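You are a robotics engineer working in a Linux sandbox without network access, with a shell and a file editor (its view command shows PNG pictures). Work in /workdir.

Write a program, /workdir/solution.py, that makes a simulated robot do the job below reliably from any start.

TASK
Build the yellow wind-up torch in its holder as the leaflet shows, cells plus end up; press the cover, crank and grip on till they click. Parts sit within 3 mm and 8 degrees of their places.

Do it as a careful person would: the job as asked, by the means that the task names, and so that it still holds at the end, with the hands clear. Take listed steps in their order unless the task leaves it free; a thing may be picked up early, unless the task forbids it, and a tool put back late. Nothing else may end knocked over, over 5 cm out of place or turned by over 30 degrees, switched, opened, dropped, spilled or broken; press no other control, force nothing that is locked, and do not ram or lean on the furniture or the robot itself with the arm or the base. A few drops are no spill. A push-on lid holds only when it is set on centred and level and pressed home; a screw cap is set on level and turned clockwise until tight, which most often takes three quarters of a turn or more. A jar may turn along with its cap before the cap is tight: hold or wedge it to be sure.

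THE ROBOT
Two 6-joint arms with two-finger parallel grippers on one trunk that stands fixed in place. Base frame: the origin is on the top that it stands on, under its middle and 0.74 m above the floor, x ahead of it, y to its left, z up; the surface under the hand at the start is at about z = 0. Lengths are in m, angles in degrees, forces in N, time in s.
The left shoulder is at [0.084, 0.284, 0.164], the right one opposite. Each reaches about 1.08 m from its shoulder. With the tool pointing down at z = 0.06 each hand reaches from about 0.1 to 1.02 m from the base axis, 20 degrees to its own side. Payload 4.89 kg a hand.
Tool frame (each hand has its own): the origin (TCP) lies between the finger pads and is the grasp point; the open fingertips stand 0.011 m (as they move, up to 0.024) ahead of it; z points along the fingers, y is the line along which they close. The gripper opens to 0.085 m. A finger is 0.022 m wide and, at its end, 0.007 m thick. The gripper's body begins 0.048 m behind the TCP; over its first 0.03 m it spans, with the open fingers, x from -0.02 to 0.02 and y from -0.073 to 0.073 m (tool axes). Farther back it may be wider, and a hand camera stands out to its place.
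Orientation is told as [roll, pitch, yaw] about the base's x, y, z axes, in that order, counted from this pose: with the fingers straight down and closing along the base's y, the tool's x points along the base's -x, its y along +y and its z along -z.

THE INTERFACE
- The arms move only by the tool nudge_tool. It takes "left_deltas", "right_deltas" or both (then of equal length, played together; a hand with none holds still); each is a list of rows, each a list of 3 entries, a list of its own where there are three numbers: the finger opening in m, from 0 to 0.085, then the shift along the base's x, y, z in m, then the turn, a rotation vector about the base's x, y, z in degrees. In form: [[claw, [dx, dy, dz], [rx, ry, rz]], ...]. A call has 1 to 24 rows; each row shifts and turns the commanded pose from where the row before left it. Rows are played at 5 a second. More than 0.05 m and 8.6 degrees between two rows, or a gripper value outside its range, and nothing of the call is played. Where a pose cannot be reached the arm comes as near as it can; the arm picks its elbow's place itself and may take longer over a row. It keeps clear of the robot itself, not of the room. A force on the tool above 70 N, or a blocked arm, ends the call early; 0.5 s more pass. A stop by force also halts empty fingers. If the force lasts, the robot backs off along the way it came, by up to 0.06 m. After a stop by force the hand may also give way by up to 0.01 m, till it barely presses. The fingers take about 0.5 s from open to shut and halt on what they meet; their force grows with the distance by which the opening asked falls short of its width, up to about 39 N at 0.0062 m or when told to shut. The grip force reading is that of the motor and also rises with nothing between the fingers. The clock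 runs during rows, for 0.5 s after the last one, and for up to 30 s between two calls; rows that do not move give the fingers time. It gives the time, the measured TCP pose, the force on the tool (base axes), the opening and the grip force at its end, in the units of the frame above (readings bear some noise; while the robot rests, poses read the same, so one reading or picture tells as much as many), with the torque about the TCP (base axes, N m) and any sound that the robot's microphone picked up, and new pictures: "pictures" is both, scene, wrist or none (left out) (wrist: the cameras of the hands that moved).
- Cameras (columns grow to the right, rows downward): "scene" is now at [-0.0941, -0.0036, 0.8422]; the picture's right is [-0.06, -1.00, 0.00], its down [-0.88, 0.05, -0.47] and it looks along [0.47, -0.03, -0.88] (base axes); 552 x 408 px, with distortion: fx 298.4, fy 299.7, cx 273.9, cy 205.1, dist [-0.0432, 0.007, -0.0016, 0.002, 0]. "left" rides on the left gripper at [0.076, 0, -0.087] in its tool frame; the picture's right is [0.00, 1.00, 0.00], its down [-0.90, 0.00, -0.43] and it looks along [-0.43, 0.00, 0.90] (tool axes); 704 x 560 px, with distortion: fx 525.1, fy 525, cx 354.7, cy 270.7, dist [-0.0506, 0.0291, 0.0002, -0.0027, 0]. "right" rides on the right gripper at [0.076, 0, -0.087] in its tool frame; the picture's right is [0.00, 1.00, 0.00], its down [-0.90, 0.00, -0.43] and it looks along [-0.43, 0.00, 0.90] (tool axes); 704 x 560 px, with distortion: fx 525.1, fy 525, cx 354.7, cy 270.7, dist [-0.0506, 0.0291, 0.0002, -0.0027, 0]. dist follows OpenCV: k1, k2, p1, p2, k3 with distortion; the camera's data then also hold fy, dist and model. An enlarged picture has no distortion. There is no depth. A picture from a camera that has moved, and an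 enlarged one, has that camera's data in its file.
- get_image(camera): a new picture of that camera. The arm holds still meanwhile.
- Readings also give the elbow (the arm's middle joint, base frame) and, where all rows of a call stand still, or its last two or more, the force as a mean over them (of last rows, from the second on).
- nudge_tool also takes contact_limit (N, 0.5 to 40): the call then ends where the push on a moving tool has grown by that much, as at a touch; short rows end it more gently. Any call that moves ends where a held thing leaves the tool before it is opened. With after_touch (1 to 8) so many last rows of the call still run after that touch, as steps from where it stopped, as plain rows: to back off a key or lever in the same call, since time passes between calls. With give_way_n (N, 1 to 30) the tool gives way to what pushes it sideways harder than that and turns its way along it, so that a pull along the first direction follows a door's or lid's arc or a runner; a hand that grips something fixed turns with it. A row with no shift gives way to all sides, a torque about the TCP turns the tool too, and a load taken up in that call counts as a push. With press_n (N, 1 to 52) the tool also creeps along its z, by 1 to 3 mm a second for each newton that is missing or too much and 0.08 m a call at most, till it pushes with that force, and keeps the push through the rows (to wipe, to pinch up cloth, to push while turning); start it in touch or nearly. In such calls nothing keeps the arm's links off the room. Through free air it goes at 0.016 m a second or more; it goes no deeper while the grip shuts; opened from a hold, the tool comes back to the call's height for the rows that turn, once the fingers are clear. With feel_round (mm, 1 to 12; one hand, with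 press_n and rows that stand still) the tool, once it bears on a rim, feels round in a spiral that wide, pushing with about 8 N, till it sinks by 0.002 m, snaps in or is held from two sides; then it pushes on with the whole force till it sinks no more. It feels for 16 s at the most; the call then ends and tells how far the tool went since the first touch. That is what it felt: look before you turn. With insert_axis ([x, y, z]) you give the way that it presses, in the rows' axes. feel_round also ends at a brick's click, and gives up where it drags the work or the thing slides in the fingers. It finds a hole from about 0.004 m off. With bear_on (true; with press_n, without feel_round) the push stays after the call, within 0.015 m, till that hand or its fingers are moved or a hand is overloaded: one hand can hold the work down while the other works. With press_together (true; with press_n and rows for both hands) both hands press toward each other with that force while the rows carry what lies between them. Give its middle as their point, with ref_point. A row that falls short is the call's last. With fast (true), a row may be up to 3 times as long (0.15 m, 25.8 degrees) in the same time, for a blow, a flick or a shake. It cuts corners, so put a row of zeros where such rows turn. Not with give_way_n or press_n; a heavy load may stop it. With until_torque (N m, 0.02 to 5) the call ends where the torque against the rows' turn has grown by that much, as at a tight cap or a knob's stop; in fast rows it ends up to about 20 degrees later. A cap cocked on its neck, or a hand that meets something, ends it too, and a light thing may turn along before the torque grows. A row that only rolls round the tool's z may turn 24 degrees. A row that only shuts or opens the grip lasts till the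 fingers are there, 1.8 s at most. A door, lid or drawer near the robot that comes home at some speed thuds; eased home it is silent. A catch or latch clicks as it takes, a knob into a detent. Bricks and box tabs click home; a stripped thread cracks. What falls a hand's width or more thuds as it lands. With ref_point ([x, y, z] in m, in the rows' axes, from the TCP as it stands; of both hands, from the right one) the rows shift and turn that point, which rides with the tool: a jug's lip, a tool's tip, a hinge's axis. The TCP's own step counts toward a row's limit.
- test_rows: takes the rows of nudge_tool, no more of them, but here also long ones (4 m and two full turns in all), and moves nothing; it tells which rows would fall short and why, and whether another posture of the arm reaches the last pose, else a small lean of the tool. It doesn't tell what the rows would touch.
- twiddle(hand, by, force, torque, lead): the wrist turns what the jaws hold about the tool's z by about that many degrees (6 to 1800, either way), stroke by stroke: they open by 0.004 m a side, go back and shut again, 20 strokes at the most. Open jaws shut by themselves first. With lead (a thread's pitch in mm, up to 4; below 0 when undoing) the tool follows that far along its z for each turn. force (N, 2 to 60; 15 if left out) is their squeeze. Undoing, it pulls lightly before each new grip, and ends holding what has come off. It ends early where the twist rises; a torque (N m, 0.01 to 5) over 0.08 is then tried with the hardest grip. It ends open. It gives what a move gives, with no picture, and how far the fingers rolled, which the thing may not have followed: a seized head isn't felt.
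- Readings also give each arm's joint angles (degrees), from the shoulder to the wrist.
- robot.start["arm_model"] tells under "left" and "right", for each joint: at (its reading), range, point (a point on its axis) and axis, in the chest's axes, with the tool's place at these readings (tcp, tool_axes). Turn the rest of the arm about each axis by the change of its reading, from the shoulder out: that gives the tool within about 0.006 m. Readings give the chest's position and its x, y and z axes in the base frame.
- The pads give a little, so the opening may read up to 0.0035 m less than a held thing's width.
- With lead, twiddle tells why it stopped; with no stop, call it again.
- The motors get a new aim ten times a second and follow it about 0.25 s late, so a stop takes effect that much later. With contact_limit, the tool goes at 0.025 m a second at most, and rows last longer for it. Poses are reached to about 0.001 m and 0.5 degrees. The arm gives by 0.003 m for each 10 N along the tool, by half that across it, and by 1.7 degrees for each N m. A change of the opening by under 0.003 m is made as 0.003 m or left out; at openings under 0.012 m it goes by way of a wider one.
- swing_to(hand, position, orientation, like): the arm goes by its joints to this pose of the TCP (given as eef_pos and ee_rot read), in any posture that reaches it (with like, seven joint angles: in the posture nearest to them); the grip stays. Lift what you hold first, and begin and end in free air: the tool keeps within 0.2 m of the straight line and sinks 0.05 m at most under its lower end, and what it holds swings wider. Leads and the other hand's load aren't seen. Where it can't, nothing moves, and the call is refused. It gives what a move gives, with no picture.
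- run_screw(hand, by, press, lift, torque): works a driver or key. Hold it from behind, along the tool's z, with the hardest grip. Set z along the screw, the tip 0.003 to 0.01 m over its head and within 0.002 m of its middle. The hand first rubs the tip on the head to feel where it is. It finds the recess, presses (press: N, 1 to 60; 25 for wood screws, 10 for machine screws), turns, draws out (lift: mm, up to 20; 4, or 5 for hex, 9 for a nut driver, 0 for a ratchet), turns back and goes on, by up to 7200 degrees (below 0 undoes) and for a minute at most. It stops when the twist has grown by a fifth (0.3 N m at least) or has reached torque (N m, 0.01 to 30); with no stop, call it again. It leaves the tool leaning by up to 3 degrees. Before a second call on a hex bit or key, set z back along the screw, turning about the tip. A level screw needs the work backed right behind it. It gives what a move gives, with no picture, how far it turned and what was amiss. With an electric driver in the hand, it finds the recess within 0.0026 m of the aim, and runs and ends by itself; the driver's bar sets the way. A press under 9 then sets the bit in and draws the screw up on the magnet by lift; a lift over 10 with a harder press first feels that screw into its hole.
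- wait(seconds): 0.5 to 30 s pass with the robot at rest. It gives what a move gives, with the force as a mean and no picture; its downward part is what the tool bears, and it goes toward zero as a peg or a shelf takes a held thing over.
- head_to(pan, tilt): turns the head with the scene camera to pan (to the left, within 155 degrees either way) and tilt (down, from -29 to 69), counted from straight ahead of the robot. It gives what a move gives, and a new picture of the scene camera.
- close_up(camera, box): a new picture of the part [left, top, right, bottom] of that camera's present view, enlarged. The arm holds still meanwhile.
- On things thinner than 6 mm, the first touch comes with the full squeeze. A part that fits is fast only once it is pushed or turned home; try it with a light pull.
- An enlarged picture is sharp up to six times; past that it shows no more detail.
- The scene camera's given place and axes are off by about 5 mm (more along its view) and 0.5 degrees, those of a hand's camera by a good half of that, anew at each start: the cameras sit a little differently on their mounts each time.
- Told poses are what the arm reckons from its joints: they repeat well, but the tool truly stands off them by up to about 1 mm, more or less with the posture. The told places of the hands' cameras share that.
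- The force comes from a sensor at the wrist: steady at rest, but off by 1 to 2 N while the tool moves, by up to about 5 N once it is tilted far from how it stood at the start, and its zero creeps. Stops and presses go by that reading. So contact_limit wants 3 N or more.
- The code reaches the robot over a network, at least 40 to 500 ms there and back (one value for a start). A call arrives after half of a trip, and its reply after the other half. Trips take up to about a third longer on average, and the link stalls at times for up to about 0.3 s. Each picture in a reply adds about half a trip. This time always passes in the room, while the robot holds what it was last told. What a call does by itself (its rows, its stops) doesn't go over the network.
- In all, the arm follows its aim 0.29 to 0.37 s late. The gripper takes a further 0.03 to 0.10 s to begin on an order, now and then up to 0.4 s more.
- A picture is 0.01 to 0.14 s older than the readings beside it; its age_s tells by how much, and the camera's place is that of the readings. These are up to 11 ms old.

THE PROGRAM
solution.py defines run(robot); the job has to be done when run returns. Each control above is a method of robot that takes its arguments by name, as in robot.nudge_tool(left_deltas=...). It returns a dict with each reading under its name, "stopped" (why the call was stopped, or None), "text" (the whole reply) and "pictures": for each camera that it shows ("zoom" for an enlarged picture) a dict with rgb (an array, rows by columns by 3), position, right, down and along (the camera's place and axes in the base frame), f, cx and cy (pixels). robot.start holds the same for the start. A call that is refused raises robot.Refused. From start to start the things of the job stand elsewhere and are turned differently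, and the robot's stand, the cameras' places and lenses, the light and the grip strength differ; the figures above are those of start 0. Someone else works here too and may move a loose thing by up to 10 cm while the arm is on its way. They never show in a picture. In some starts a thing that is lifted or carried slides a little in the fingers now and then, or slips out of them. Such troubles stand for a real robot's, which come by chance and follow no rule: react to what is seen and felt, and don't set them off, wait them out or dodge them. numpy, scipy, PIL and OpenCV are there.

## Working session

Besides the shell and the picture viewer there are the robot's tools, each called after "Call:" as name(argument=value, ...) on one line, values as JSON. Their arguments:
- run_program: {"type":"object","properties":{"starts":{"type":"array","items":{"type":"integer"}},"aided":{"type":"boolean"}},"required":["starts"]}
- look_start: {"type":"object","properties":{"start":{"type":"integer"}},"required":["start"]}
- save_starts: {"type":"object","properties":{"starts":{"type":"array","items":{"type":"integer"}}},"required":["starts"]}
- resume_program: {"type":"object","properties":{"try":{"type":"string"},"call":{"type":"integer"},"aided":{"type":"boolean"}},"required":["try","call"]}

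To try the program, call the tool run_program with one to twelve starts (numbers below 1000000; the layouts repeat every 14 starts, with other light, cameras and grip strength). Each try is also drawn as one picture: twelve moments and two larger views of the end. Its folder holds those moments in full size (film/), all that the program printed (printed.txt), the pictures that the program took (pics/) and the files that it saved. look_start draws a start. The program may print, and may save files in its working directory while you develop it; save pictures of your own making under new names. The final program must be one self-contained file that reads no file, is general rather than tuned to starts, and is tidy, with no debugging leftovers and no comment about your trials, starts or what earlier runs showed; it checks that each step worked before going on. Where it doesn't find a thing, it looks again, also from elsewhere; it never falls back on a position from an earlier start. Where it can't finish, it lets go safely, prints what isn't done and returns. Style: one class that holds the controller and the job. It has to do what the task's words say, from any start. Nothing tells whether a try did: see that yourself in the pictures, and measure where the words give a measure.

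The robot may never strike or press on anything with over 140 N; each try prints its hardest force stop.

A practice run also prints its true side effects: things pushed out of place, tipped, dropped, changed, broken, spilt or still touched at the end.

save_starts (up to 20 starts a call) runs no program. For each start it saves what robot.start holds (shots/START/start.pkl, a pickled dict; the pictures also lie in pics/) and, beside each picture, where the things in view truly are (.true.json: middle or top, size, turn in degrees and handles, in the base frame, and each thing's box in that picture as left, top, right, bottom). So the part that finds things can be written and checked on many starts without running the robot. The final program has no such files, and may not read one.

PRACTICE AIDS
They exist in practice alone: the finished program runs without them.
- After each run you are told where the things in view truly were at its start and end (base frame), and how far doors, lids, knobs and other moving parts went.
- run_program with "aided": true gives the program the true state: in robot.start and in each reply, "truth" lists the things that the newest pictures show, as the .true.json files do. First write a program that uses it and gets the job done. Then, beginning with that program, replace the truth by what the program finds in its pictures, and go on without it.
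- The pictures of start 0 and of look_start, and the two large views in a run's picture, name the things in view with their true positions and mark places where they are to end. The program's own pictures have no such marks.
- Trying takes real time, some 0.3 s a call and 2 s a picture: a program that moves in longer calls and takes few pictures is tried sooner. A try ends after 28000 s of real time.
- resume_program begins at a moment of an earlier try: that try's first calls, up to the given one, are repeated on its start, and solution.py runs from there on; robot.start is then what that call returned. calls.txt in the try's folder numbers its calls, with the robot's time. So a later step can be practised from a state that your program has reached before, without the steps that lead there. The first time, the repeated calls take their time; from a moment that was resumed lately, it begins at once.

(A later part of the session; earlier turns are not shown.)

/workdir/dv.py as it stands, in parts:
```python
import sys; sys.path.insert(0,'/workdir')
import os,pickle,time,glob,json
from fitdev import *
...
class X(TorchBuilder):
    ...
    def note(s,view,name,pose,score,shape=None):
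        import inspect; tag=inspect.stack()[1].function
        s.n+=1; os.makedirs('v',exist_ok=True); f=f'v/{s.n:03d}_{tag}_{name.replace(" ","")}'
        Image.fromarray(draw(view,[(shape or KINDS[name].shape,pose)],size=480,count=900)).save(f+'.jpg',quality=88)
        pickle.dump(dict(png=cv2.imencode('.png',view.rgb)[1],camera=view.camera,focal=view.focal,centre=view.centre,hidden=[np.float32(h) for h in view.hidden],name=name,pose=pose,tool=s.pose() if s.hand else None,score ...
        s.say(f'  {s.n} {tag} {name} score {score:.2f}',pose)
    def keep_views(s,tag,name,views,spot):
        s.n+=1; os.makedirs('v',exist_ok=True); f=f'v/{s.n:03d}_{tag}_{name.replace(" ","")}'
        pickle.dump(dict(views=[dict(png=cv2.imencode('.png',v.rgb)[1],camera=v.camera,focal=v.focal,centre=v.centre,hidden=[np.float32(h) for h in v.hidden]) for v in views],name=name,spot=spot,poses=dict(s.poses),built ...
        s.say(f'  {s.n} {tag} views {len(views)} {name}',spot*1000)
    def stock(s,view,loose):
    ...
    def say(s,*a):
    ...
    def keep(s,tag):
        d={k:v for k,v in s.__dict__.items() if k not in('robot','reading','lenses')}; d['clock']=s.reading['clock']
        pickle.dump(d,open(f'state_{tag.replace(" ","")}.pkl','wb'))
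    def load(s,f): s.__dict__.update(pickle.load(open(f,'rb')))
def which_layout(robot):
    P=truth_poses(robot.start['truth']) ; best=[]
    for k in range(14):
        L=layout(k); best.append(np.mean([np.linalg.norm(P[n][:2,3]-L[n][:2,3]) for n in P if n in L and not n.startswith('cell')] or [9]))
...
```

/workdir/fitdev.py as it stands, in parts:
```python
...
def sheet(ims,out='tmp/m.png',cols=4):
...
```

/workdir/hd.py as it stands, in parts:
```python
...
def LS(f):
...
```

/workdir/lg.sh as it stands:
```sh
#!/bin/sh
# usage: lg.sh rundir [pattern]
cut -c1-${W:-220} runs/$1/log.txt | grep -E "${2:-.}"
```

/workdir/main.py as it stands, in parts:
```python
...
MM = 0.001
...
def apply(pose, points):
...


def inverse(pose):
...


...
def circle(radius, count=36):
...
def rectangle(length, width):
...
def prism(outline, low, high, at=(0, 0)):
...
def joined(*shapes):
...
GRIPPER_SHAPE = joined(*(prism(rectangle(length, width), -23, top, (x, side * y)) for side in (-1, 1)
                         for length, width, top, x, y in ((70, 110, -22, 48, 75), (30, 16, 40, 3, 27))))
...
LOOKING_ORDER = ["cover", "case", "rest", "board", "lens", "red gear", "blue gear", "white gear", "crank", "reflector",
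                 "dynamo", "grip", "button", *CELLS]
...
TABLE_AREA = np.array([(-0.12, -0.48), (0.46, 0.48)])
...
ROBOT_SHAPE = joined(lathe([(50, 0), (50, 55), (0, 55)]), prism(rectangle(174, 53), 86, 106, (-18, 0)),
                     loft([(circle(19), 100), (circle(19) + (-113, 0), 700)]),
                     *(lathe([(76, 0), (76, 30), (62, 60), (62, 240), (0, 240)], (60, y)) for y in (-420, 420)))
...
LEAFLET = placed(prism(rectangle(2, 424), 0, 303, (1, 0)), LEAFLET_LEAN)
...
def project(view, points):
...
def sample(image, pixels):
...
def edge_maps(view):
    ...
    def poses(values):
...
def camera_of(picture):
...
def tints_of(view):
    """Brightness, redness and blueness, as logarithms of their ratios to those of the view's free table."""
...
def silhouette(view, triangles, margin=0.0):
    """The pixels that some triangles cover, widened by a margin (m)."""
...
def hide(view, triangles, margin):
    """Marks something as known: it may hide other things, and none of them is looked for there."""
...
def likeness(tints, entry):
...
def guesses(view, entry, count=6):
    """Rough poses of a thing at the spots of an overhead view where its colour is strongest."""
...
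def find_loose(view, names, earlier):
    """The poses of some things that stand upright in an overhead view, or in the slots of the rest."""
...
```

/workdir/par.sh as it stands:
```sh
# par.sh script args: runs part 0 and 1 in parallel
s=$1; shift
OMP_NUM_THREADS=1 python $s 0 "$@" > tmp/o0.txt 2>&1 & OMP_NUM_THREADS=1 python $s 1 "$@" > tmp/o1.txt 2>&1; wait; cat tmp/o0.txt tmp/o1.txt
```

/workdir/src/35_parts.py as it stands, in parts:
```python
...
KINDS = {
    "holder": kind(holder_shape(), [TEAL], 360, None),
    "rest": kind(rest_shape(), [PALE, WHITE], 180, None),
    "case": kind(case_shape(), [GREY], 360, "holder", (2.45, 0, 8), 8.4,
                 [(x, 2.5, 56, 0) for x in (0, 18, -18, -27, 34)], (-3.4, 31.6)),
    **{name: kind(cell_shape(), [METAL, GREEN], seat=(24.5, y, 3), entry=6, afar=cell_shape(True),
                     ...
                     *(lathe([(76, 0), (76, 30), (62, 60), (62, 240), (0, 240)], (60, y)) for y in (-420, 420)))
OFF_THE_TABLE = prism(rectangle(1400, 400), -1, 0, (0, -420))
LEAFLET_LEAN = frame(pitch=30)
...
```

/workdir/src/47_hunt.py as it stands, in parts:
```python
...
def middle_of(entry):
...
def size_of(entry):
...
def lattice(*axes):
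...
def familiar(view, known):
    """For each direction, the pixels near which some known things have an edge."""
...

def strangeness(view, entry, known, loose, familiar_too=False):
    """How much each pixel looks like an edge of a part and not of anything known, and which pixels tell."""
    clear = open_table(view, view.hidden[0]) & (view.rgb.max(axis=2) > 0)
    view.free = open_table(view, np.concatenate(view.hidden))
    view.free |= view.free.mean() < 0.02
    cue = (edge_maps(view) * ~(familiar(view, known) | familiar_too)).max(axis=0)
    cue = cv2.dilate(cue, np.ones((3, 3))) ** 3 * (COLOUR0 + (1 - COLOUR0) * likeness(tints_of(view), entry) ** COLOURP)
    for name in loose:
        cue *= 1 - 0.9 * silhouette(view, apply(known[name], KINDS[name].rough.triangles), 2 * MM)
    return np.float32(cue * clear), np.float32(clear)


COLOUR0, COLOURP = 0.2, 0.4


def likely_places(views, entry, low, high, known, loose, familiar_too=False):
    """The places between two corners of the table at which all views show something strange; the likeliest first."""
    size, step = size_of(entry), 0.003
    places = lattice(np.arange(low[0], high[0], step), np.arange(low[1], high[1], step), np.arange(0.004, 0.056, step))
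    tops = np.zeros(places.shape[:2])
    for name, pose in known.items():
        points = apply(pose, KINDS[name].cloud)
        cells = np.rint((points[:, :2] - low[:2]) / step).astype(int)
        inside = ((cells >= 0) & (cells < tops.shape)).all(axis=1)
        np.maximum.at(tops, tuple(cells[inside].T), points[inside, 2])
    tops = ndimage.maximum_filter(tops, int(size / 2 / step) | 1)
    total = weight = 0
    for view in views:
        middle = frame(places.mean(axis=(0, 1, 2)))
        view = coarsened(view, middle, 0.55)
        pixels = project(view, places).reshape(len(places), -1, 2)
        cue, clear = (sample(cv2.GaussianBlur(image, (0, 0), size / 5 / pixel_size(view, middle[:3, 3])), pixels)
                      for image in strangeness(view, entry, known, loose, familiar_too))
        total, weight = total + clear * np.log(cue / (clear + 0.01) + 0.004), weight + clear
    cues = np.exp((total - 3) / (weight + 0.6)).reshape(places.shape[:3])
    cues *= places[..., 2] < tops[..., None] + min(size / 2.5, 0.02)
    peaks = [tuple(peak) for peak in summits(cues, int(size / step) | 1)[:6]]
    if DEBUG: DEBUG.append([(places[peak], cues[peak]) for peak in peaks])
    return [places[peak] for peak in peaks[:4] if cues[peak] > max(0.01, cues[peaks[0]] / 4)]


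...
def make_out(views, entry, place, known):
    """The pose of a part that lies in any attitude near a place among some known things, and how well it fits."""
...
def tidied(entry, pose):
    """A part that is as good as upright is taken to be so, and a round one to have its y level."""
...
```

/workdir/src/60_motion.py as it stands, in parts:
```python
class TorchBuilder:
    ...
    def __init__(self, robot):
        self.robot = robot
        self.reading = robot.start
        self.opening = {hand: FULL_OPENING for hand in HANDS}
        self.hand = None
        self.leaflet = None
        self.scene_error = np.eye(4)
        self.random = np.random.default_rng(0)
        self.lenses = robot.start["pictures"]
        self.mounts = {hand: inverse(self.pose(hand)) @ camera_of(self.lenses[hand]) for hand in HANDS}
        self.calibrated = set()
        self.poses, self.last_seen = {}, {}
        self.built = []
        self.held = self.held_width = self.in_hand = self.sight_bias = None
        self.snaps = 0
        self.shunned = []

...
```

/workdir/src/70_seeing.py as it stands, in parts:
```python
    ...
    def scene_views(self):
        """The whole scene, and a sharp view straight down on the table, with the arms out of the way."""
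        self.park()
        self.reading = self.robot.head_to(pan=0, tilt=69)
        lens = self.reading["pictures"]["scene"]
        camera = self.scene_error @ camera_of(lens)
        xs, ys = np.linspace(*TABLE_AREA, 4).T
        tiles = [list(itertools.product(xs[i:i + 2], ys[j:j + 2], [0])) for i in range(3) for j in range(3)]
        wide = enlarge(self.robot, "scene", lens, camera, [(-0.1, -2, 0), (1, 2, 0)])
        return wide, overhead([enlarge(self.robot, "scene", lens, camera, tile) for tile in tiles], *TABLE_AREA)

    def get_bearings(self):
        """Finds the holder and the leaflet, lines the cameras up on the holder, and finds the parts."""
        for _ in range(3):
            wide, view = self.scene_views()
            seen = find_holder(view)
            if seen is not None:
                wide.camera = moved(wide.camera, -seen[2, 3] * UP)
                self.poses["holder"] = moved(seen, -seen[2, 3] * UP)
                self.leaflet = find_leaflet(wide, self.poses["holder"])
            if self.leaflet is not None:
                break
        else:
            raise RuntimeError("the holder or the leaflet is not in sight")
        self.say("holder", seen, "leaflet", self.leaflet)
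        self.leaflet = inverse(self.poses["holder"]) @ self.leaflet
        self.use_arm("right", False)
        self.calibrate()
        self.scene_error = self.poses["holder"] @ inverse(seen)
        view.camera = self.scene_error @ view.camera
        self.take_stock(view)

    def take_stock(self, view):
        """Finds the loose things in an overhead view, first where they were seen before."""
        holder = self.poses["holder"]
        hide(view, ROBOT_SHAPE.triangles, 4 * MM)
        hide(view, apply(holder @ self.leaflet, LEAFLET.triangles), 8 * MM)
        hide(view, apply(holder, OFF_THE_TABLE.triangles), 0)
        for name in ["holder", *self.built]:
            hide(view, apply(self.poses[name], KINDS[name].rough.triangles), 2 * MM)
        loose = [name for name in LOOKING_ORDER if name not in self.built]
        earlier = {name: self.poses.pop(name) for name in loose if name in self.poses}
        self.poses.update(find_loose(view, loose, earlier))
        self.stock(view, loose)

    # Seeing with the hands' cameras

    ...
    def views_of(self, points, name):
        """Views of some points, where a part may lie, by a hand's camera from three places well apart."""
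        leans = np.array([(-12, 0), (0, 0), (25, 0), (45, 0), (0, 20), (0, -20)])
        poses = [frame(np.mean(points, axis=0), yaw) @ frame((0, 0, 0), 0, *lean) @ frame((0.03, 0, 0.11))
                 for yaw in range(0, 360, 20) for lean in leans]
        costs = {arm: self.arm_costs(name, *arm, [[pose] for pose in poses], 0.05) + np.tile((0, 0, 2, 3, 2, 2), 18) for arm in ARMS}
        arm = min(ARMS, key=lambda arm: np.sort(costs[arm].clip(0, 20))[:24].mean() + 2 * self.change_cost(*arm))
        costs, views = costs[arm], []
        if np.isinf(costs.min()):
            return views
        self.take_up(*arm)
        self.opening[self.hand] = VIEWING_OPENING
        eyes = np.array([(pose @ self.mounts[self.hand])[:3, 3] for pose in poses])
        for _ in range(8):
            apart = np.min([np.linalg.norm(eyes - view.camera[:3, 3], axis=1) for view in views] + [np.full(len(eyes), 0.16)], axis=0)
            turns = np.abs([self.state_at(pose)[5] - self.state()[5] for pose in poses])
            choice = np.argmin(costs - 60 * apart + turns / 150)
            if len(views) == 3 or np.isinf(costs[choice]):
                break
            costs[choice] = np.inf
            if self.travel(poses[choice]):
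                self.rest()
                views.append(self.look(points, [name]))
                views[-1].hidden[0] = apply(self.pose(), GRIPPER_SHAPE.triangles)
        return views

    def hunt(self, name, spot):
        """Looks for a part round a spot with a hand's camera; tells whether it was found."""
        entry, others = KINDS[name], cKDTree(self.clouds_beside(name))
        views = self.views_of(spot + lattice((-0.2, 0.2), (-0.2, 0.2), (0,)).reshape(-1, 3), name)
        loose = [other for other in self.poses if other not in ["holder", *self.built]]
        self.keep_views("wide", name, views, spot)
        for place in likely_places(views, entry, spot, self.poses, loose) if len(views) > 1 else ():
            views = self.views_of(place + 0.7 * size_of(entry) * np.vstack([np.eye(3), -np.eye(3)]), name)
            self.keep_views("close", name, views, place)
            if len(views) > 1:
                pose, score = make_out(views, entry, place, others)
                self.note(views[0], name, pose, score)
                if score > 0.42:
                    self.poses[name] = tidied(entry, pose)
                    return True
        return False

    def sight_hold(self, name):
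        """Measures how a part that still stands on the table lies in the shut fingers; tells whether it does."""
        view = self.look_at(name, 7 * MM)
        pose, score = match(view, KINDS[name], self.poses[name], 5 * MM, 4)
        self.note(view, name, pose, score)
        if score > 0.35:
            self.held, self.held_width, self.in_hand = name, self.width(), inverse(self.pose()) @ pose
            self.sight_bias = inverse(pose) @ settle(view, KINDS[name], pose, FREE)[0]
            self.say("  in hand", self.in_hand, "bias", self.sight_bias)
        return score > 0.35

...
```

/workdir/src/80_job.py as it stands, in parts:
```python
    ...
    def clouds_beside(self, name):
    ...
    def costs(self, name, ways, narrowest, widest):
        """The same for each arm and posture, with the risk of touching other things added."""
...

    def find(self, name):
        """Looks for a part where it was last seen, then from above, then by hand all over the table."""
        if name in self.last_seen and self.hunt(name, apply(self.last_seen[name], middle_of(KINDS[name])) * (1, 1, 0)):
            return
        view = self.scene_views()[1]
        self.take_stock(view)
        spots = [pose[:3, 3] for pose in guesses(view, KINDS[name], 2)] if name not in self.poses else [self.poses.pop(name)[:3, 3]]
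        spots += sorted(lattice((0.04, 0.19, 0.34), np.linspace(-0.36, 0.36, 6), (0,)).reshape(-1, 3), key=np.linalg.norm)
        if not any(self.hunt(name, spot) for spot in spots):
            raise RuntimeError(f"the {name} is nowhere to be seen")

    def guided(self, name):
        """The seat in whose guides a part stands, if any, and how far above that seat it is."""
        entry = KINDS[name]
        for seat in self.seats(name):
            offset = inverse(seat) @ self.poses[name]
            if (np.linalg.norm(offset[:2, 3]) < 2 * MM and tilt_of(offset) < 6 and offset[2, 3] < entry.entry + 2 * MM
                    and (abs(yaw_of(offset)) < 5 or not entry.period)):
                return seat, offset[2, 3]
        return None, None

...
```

View /workdir/tmp/m.png

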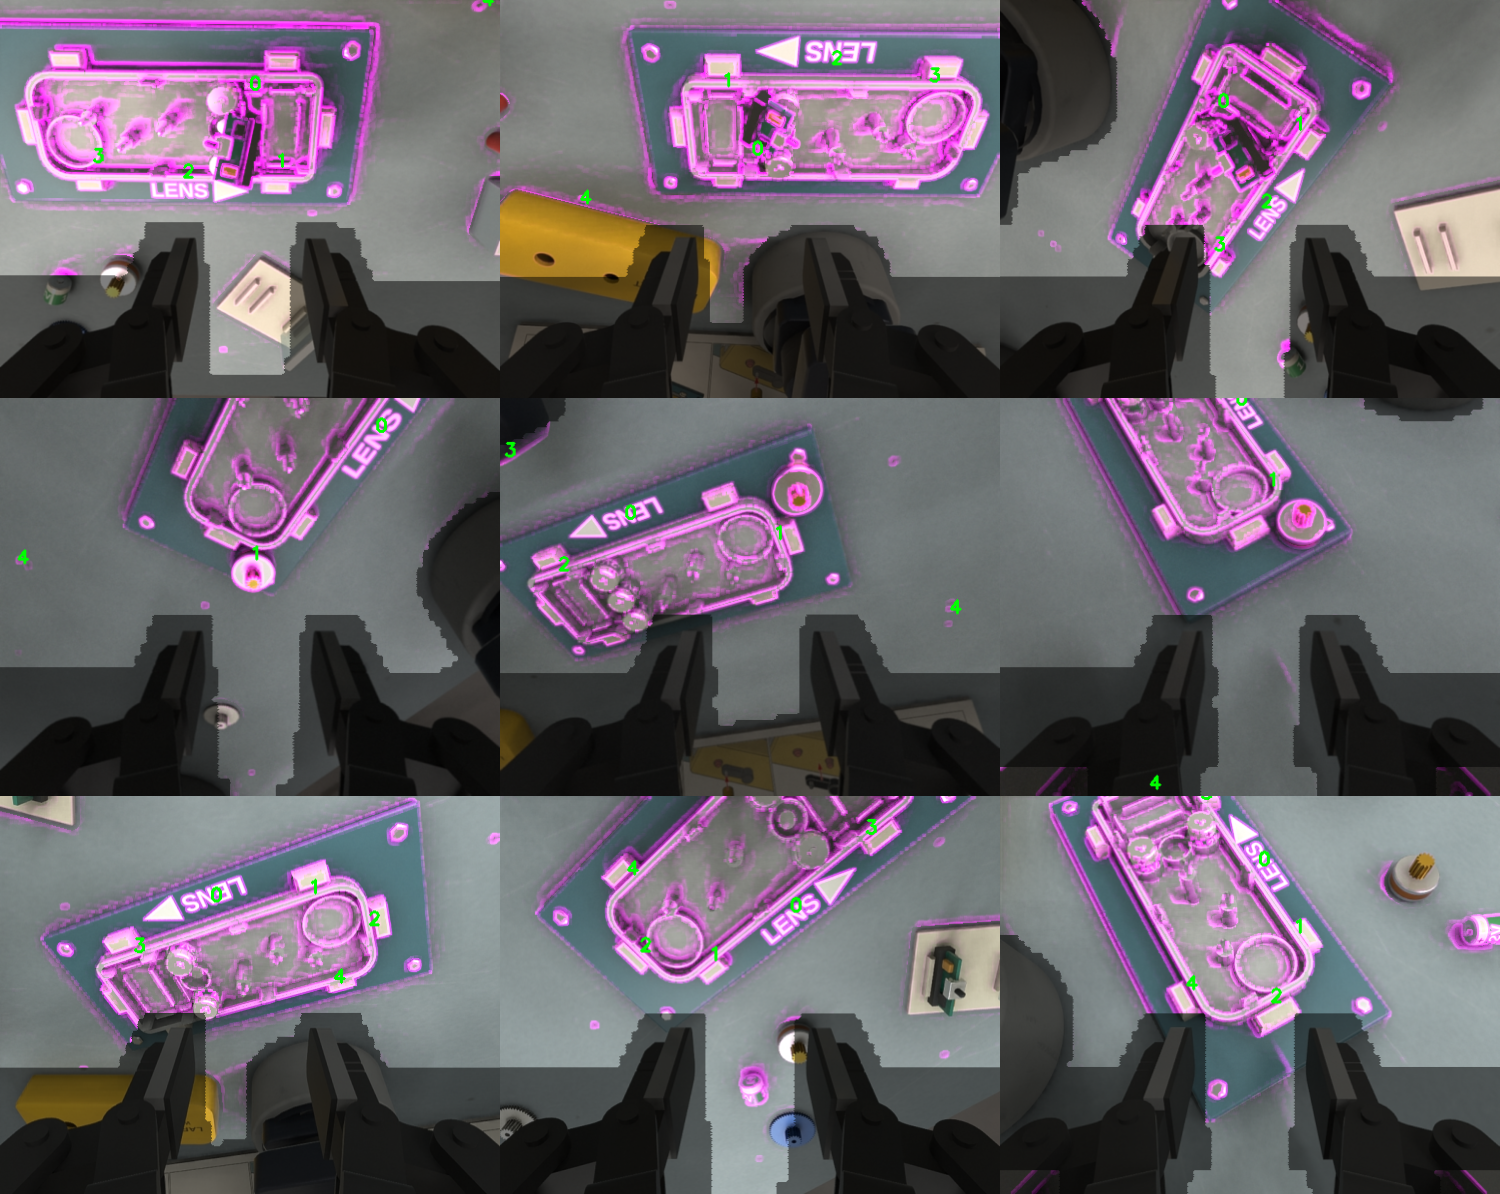

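```bash
cd /workdir && cat > tmp/h10.py <<'E'
import sys; sys.path.insert(0,'/workdir')
from hd import *
d=LS('028_start63:27'); H=d.known['holder']; ims=[]
for v in d.views[:2]:
    x,y=np.meshgrid(np.arange(-.105,.105,.0002),np.arange(.055,-.055,-.0002)); im=sample(v.rgb,project(v,apply(H,np.dstack([x,y,0*x+.008])))).copy()
    for X in range(-100,101,20): cv2.putText(im,str(X),(int((X+105)*5)-10,540),0,.4,(255,255,0),1); cv2.line(im,((X+105)*5,480),((X+105)*5,530),(255,255,0),1)
    for Y in range(-50,51,10): cv2.putText(im,str(Y),(0,int((55-Y)*5)),0,.4,(255,255,0),1); cv2.line(im,(20,(55-Y)*5),(100,(55-Y)*5),(255,255,0),1)
    ims.append(im)
sheet(ims,cols=1)
E
python tmp/h10.py
```

```text
(no output)
```

View /workdir/tmp/m.png

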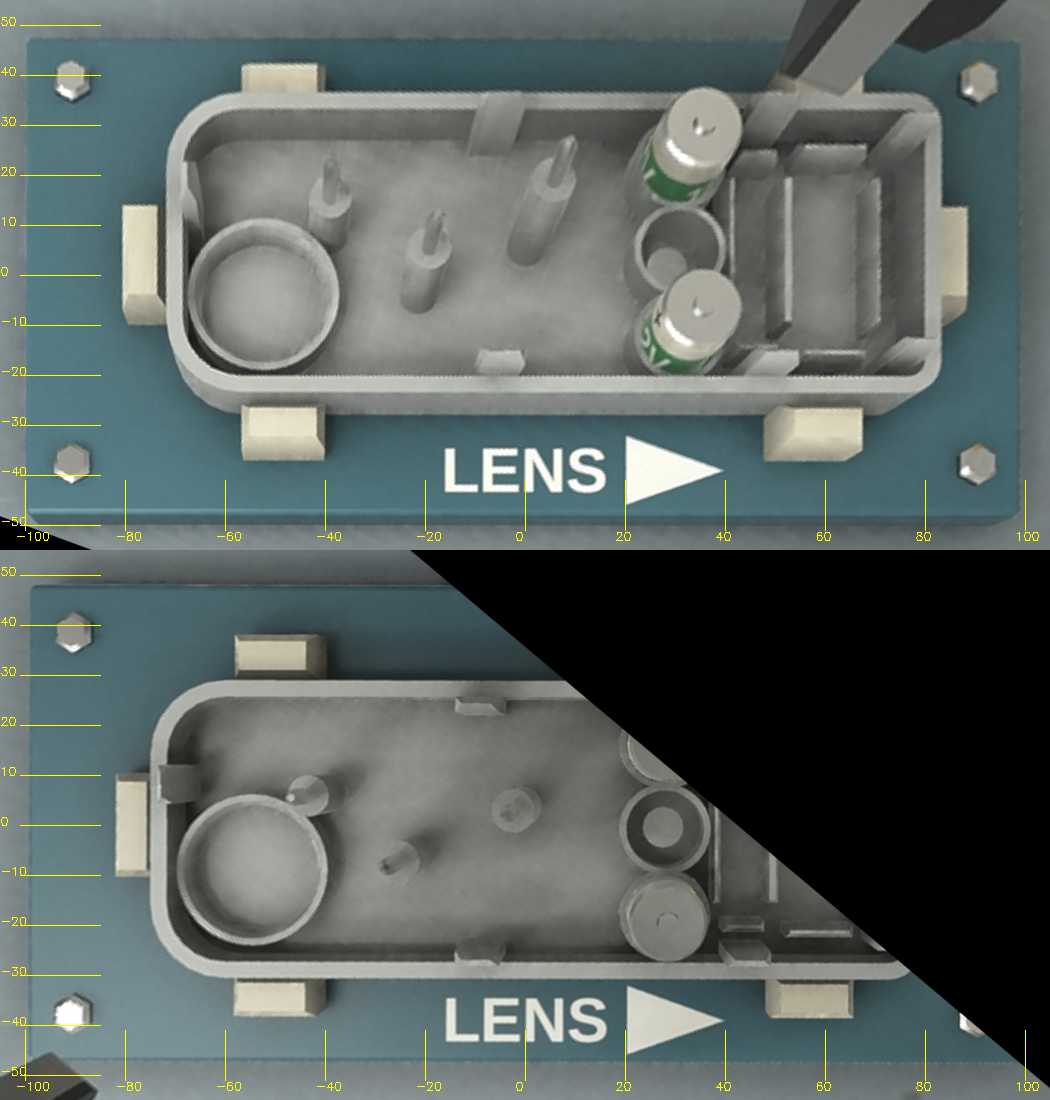

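```bash
cd /workdir && python - <<'E'
def sub(f,a,b):
    s=open(f).read(); assert s.count(a)==1,(f,a,s.count(a)); open(f,'w').write(s.replace(a,b))
f='src/47_hunt.py'
sub('src/35_parts.py','''OFF_THE_TABLE =''','''HOLDER_MARKS = joined(prism(rectangle(33, 9), 8, 8.1, (0, -39)), *(prism(circle(3.5), 8, 10, at) for at in rectangle(181, 77)))
OFF_THE_TABLE =''')
sub(f,'''    cue = (edge_maps(view) * ~(familiar(view, known) | familiar_too)).max(axis=0)
''','''    cue = (edge_maps(view) * ~ndimage.maximum_filter(familiar(view, known) | familiar_too, (5, 1, 1), mode="wrap")).max(axis=0)
''')
sub(f,'''    for name in loose:
        cue *= 1 - 0.9 * silhouette(view, apply(known[name], KINDS[name].rough.triangles), 2 * MM)
''','''    for pose, shape in [(known["holder"], HOLDER_MARKS), *((known[name], KINDS[name].rough) for name in loose)]:
        cue *= 1 - 0.9 * silhouette(view, apply(pose, shape.triangles), 2 * MM)
''')
E
sh build.sh; sh par.sh tmp/h1.py wide .2 .4 | sort | awk '$1>0'; python tmp/h2.py 63:36 58:33 63:27
```

```text
1 58:054 grip dist 133 e10 [0.062 0.05  0.024 0.02 ] 0.6s
3 60:036 dynamo dist 107 e11 [0.055 0.053 0.052 0.028] 0.9s
9 63:040 lens dist 51 e17 [0.098 0.092 0.038 0.032] 1.1s
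9 64:076 lens dist 64 e19 [0.094 0.034 0.034 0.025] 0.9s
9 67:083 reflector dist 162 e29 [0.061 0.057 0.056 0.045] 1.2s
```

View /workdir/tmp/m.png

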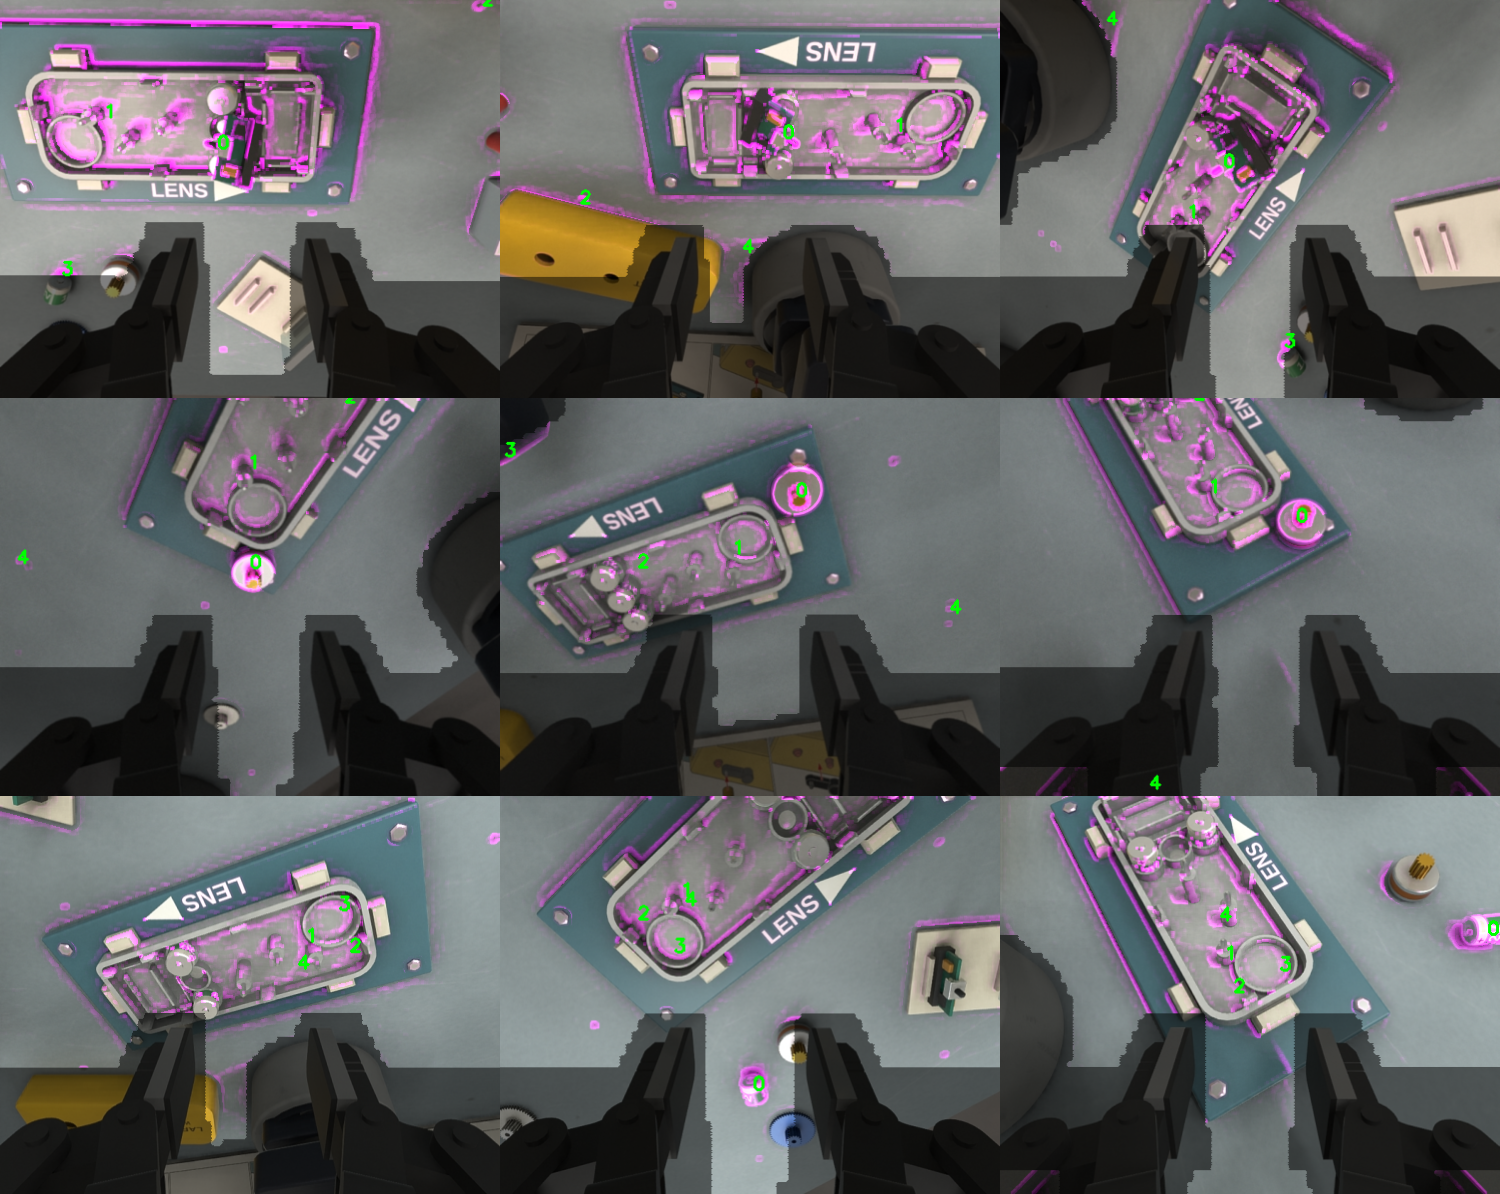

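```bash
cd /workdir && cat tmp/o0.txt tmp/o1.txt | sort | awk '$1==0' | cut -c3-90 | awk '{print}' | head -45
```

```text
56:015 cell 1 dist 59 e7 [0.176 0.103 0.098 0.094] 1.0s
56:020 button dist 36 e3 [0.19  0.046 0.045 0.043] 0.6s
56:029 blue gear dist 39 e5 [0.123 0.026 0.024 0.022] 0.9s
56:033 red gear dist 64 e7 [0.13  0.049 0.015 0.015] 0.9s
56:037 cover dist 38 e41 [0.057] 0.8s
57:096 cover dist 30 e41 [0.061] 1.4s
58:033 dynamo dist 27 e4 [0.143 0.073 0.07  0.028] 1.0s
58:037 red gear dist 39 e10 [0.117 0.016 0.013 0.012] 0.9s
58:041 white gear dist 20 e4 [0.12  0.027 0.014 0.013] 1.0s
58:050 reflector dist 120 e10 [0.151 0.067 0.061 0.049] 1.0s
58:058 cover dist 44 e43 [0.056] 0.9s
60:032 cell 2 dist 97 e4 [0.147 0.072 0.07  0.07 ] 0.9s
60:040 cell 3 dist 36 e7 [0.159 0.077 0.072 0.072] 0.8s
60:044 reflector dist 53 e7 [0.154 0.098 0.092 0.03 ] 0.8s
60:048 white gear dist 70 e9 [0.128 0.016 0.011] 0.7s
60:052 crank dist 26 e5 [0.162 0.017 0.007 0.007] 0.5s
61:055 blue gear dist 35 e3 [0.15  0.039 0.024 0.014] 0.9s
61:059 board dist 48 e4 [0.151 0.071 0.07  0.05 ] 1.1s
61:063 reflector dist 94 e4 [0.144 0.081 0.078 0.062] 1.2s
62:062 board dist 32 e6 [0.159 0.104 0.061 0.028] 1.3s
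62:066 reflector dist 76 e13 [0.09  0.061 0.06  0.048] 1.2s
63:027 cell 3 dist 117 e6 [0.155 0.089 0.083 0.082] 1.0s
63:036 board dist 13 e6 [0.119 0.105 0.041 0.032] 1.1s
63:044 grip dist 25 e3 [0.193 0.052 0.041 0.038] 0.6s
63:048 dynamo dist 33 e3 [0.151 0.068 0.031] 0.9s
63:052 white gear dist 30 e3 [0.166 0.054 0.051 0.02 ] 0.8s
64:068 button dist 57 e3 [0.152 0.046 0.044 0.043] 1.1s
64:072 crank dist 120 e11 [0.088 0.055 0.036 0.036] 1.3s
64:080 reflector dist 5 e2 [0.12  0.05  0.049 0.037] 1.2s
65:075 lens dist 66 e12 [0.063 0.039 0.038 0.034] 1.3s
65:079 grip dist 37 e4 [0.147 0.029 0.029 0.023] 0.6s
65:083 reflector dist 43 e5 [0.148 0.049 0.028 0.02 ] 1.2s
65:087 crank dist 88 e6 [0.093 0.05  0.036 0.035] 1.4s
65:091 cover dist 54 e39 [0.055] 1.3s
66:087 red gear dist 36 e10 [0.094 0.019 0.014 0.009] 1.2s
66:091 reflector dist 26 e10 [0.163 0.066 0.056 0.05 ] 0.9s
66:095 button dist 51 e2 [0.225 0.048 0.044 0.036] 0.7s
66:099 lens dist 37 e7 [0.097 0.063 0.051 0.024] 0.8s
66:103 grip dist 34 e4 [0.181 0.038 0.03  0.022] 0.6s
66:107 cover dist 57 e32 [0.04] 1.2s
67:087 cover dist 14 e47 [0.073] 0.9s
```

```bash
cd /workdir && python - <<'E'
def sub(f,a,b):
    s=open(f).read(); assert s.count(a)==1,(f,a,s.count(a)); open(f,'w').write(s.replace(a,b))
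def cut(f,a,b,new):
    s=open(f).read(); i=s.index(a); j=s.index(b,i); open(f,'w').write(s[:i]+new+s[j:])
f='src/47_hunt.py'
sub(f,'''COLOUR0, COLOURP = 0.2, 0.4


''','')
sub(f,"(COLOUR0 + (1 - COLOUR0) * likeness(tints_of(view), entry) ** COLOURP)","(0.2 + 0.8 * likeness(tints_of(view), entry) ** 0.4)")
sub(f,"np.arange(0.004, 0.056, step)","np.arange(0.004, 0.065, step)")
sub(f,"def strangeness(view, entry, known, loose, familiar_too=False):","def strangeness(view, entry, known, loose, old_edges):")
sub(f,"familiar(view, known) | familiar_too","familiar(view, known) | old_edges")
sub(f,"known, loose, familiar_too=False):\n    \"\"\"The places","known, loose, old_edges=False):\n    \"\"\"The places")
sub(f,"known, loose, familiar_too))","known, loose, old_edges))")
f='src/70_seeing.py'
sub(f,'''        camera = self.scene_error @ camera_of(lens)
''','''        camera = camera_of(lens)
''')
sub(f,'''        self.scene_error = self.poses["holder"] @ inverse(seen)
        view.camera = self.scene_error @ view.camera
''','''        self.scene_error = self.poses["holder"] @ inverse(seen)
        self.first_edges = ndimage.maximum_filter(edge_maps(view) > 0.3, (1, 3, 3))
''')
cut(f,"    def take_stock","    # Seeing with the hands",'''    def surroundings(self):
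        """The triangles of the robot and the leaflet, and of what lies beyond the table's edge."""
        holder = self.poses["holder"]
        return np.concatenate([ROBOT_SHAPE.triangles, apply(holder @ self.leaflet, LEAFLET.triangles),
                               apply(holder, OFF_THE_TABLE.triangles)])

    def loose(self):
        return [name for name in self.poses if name not in ["holder", *self.built]]

    def take_stock(self, view):
        """Finds the things that stand loose in an overhead view, first where they were seen before."""
        view.camera = self.scene_error @ view.camera
        hide(view, self.surroundings(), 5 * MM)
        for name in ["holder", *self.built]:
            hide(view, apply(self.poses[name], KINDS[name].rough.triangles), 2 * MM)
        names = [name for name in LOOKING_ORDER if name not in self.built]
        self.poses.update(find_loose(view, names, {name: self.poses[name] for name in self.loose()}))
        self.stock(view, names)

''')
sub(f,'''                views[-1].hidden[0] = apply(self.pose(), GRIPPER_SHAPE.triangles)
''','''                views[-1].hidden[0] = np.concatenate([apply(self.pose(), GRIPPER_SHAPE.triangles), self.surroundings()])
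''')
sub(f,"        costs, views = costs[arm], []\n","        costs, views = costs[arm] + self.random.random(len(poses)), []\n")
cut(f,"    def hunt(","    def sight_hold",'''    def places_near(self, name, spot, reach):
        """Views round a spot by a hand's camera, and the places within reach (m) at which they may show a part."""
        views = self.views_of(spot + reach * np.vstack([np.eye(3), -np.eye(3)]) * (1, 1, 0.5), name)
        self.keep_views("wide" if reach > 0.12 else "close", name, views, spot)
        if len(views) < 2:
            return views, []
        return views, likely_places(views, KINDS[name], spot - reach, spot + reach, self.poses, self.loose())

    def fits_near(self, name, spot):
        """Poses that a part may have near a spot, each with how well it fits."""
        size = size_of(KINDS[name])
        views, places = self.places_near(name, spot, 0.035 + size / 2)
        self.say("  places", *[place * 1000 for place in places])
        aside = [place + (*shift, 0) for place in places[:1] for shift in circle(size / 4, 4)]
        for place in places[:3] + aside:
            pose, score = make_out(views, KINDS[name], place, self.poses)
            self.note(views[0], name, pose, score)
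            yield pose, score

    def spots_for(self, name):
        """Where a missing part may be: where it was last seen, where the scene camera sees it or anything new,
        and wherever a hand's camera sees something strange on its way over the table."""
        entry = KINDS[name]
        last = apply(self.last_seen.get(name, self.poses["holder"]), middle_of(entry))
        under = self.clouds_beside(name)
        last[2] = min(last[2], under[np.linalg.norm(under[:, :2] - last[:2], axis=1) < 0.02, 2].max(initial=0) + 0.008)
        if name in self.last_seen:
            yield last
        view = self.scene_views()[1]
        self.take_stock(view)
        if name in self.poses:
            yield apply(self.poses.pop(name), middle_of(entry))
        changes = likely_places([view], entry, *TABLE_AREA, self.poses, self.loose(), self.first_edges)
        self.say("  changes", *[place * 1000 for place in changes])
        yield from changes
        if name not in self.last_seen:
            yield from (apply(pose, middle_of(entry)) for pose in guesses(view, entry, 2))
        stops = lattice((0.02, 0.17, 0.32), np.linspace(-0.36, 0.36, 6), [0.01]).reshape(-1, 3)
        for stop in [last, *sorted(stops, key=lambda stop: np.linalg.norm(stop - last))]:
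            yield from self.places_near(name, stop, 0.14)[1][:2]

    def find(self, name):
        """Looks for a missing part; the longer that takes, the less clear a fit will do."""
        best, count = (None, 0.0), 0
        for spot in self.spots_for(name):
            for fit in self.fits_near(name, spot):
                best, count = max(best, fit, key=lambda fit: fit[1]), count + 1
                if best[1] > max(0.38, 0.54 - 0.012 * count):
                    self.poses[name] = tidied(KINDS[name], best[0])
                    return
        raise RuntimeError(f"the {name} is nowhere to be seen")

''')
cut('src/80_job.py',"    def find(","    def guided",'')
sub('src/60_motion.py',"        self.scene_error = np.eye(4)\n","        self.scene_error = self.first_edges = None\n")
sub('dv.py',"if k not in('robot','reading','lenses')}; d['clock']=s.reading['clock']","if k not in('robot','reading','lenses')}; d['clock']=s.reading['clock']\n        if d.get('first_edges') is not None: d['first_edges']=(np.packbits(d['first_edges']),d['first_edges'].shape); d['first_edges']=(zlib.compress(d['first_edges'][0].tobytes()),d['first_edges'][1])")
sub('dv.py',"    def load(s,f): s.__dict__.update(pickle.load(open(f,'rb')))","""    def load(s,f):
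        s.__dict__.update(pickle.load(open(f,'rb')))
        if isinstance(s.first_edges,tuple): b,sh=s.first_edges; s.first_edges=np.unpackbits(np.frombuffer(zlib.decompress(b),np.uint8))[:np.prod(sh)].reshape(sh)>0
        elif s.first_edges is None: s.first_edges=False""")
sub('dv.py',"import os,pickle,time,glob,json","import os,pickle,time,glob,json,zlib")
E
sh build.sh; grep -n "def tidied" -A8 src/47_hunt.py; W=170 ./lg.sh 028_start66 | grep -n "dynamo" | head -60
```

```text
164:def tidied(entry, pose):
165-    """A part that is as good as upright is taken to be so, and a round one to have its y level."""
166-    if tilt_of(pose) < 2.5:
167-        return frame(pose[:3, 3], yaw_of(pose) * bool(entry.period))
168-    return pose if entry.period else frame(pose[:3, 3], np.degrees(np.arctan2(pose[1, 2], pose[0, 2])), tilt_of(pose))
169-
170-
87:246 == dynamo ('left', False) cost 3.8 seating True [0.0 0.0 36.0 y-130.0 t0.0] [156.7 41.0 11.0 y-90.1 t0.0]
98:307   37 take dynamo score 0.66 [46.7 86.2 -0.0 y-9.1 t0.0]
101:361   38 wide views 3 dynamo [46.73 86.17  0.  ]
102:383   39 close views 3 dynamo [85.73 47.17 13.  ]
103:383   40 hunt dynamo score 0.62 [83.6 44.3 -0.4 y17.3 t1.2]
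104:383 found dynamo [83.6 44.3 -0.4 y0.0 t0.0] guided None
105:383 == dynamo ('left', False) cost 3.38 seating True [0.8 1.5 38.3 y60.0 t20.0] [156.3 42.3 11.0 y-90.0 t0.0]
108:407   42 take dynamo score 0.56 [84.1 44.6 -0.4 y-10.1 t0.0]
110:417   43 sight_hold dynamo score 0.09 [82.9 48.7 -0.4 y-13.8 t0.0]
118:459   44 wide views 2 dynamo [84.06 44.61  0.  ]
119:478   45 close views 3 dynamo [138.06  38.61  16.  ]
120:478   46 hunt dynamo score 0.37 [149.9 45.0 12.3 y-56.7 t121.5]
121:510   47 close views 3 dynamo [84.06 44.61 10.  ]
122:510   48 hunt dynamo score 0.38 [84.3 44.7 -0.3 y17.2 t1.3]
123:540   49 close views 3 dynamo [138.06 -69.39  10.  ]
124:540   50 hunt dynamo score 0.26 [147.5 -70.9 14.7 y5.8 t120.2]
125:558   51 close views 3 dynamo [195.06  26.61   4.  ]
126:558   52 hunt dynamo score 0.23 [187.1 38.3 7.4 y172.9 t130.8]
128:598   54 wide views 3 dynamo [84.05 44.11 -0.  ]
129:623   55 close views 3 dynamo [126.05 -15.89   7.  ]
130:623   56 hunt dynamo score 0.21 [125.2 -18.9 17.4 y159.2 t131.5]
131:640   57 close views 3 dynamo [84.05 44.11 10.  ]
132:640   58 hunt dynamo score 0.56 [84.4 44.0 -0.4 y15.3 t0.8]
133:640 found dynamo [84.4 44.0 -0.4 y0.0 t0.0] guided None
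134:640 == dynamo ('right', False) cost 2.96 seating True [0.8 1.5 38.3 y60.0 t20.0] [156.2 42.3 11.0 y-89.9 t0.0]
137:660   60 take dynamo score 0.51 [84.6 44.3 -0.4 y-10.0 t0.0]
139:670   61 sight_hold dynamo score 0.11 [83.0 49.2 -0.4 y9.2 t0.0]
141:688   62 wide views 3 dynamo [84.65 44.27  0.  ]
142:711   63 close views 3 dynamo [126.65 -15.73   7.  ]
143:711   64 hunt dynamo score 0.17 [125.1 -18.9 18.8 y154.6 t136.1]
144:728   65 close views 3 dynamo [81.65 44.27 10.  ]
145:728   66 hunt dynamo score 0.54 [84.3 44.4 -0.3 y16.7 t1.2]
146:728 found dynamo [84.3 44.4 -0.3 y0.0 t0.0] guided None
147:728 == dynamo ('right', False) cost 3.78 seating True [1.6 0.6 38.3 y-160.0 t20.0] [156.7 42.0 11.0 y-90.0 t0.0]
150:750   68 take dynamo score 0.67 [84.2 43.9 -0.3 y-9.8 t0.0]
152:761   69 sight_hold dynamo score 0.68 [84.1 43.4 -0.3 y-9.8 t0.0]
154:769   70 check_hold dynamo score 0.67 [156.8 40.6 51.4 y-90.9 t0.6]
159:781   71 check_hold dynamo score 0.59 [157.0 41.9 10.7 y-90.9 t0.3]
163:786   72 inspect dynamo score 0.70 [157.0 41.6 11.0 y-90.9 t0.0]
```

```bash
cd /workdir && cat mv.py | head -20; python mv.py 028_start66:42,43,43r,61r; W=170 ./lg.sh 028_start66 | sed -n 105,117p
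```

```text
import sys,glob,cv2,numpy as np,pickle
from PIL import Image
# mv.py run:n,n,n ... [raw]
ims=[]; S=400
for a in sys.argv[1:]:
    r,ns=a.split(':')
    for n in ns.split(','):
        raw=n.endswith('r'); n=int(n.rstrip('r')); f=glob.glob(f'/workdir/runs/{r}/v/{n:03d}_*.jpg')[0]
        if raw:
            im=cv2.imdecode(pickle.load(open(f[:-4]+'.pkl','rb'))['png'],1)[::-1,::-1]; h,w=im.shape[:2]; k=S/max(h,w); im=cv2.resize(im,(int(w*k),int(h*k)),interpolation=cv2.INTER_AREA); im=np.pad(im,((0,S-im.shape[0]),(0,S-im.shape[1]),(0,0)))
        else: im=cv2.resize(np.array(Image.open(f)),(S,S),interpolation=cv2.INTER_AREA)
        im=np.ascontiguousarray(im); cv2.putText(im,f.split('/')[-1][:-4],(3,14),0,.5,(255,255,0),1); ims.append(im)
c=min(4,len(ims))
while len(ims)%c: ims.append(ims[0]*0)
Image.fromarray(np.vstack([np.hstack(ims[i:i+c]) for i in range(0,len(ims),c)])).save('/workdir/tmp/m.png')
383 == dynamo ('left', False) cost 3.38 seating True [0.8 1.5 38.3 y60.0 t20.0] [156.3 42.3 11.0 y-90.0 t0.0]
402   41 sight_host case score 0.54 [164.3 -12.3 8.0 y-89.9 t0.0]
402   host alone [-0.1 -0.0 0.0 y0.0 t0.0] 0.71
407   42 take dynamo score 0.56 [84.1 44.6 -0.4 y-10.1 t0.0]
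417 width 6.7 [0.8 0.4 0.5]
417   43 sight_hold dynamo score 0.09 [82.9 48.7 -0.4 y-13.8 t0.0]
419 take failed [-0.3 -0.3 -0.1 y-0.2 t0.2] [0.9 0.4 0.1]
428 travel failed no path [  177.08    10.75    56.57 42179.39 72592.42 18271.87]
428 travel failed no path [  183.05    44.61    56.57 39115.32 65694.49 26848.51]
428 travel failed no path [  159.89   -19.02    56.57 44113.51 80023.93 10130.83]
428 travel failed no path [  177.08    78.47    56.57 34894.01 59553.51 36000.18]
428 travel failed no path [  133.55   -41.12    56.57 44958.61 87823.21  2178.36]
459 travel fell short [-0.95 -3.68  2.67] [-0.06 -0.23 -0.21]
```

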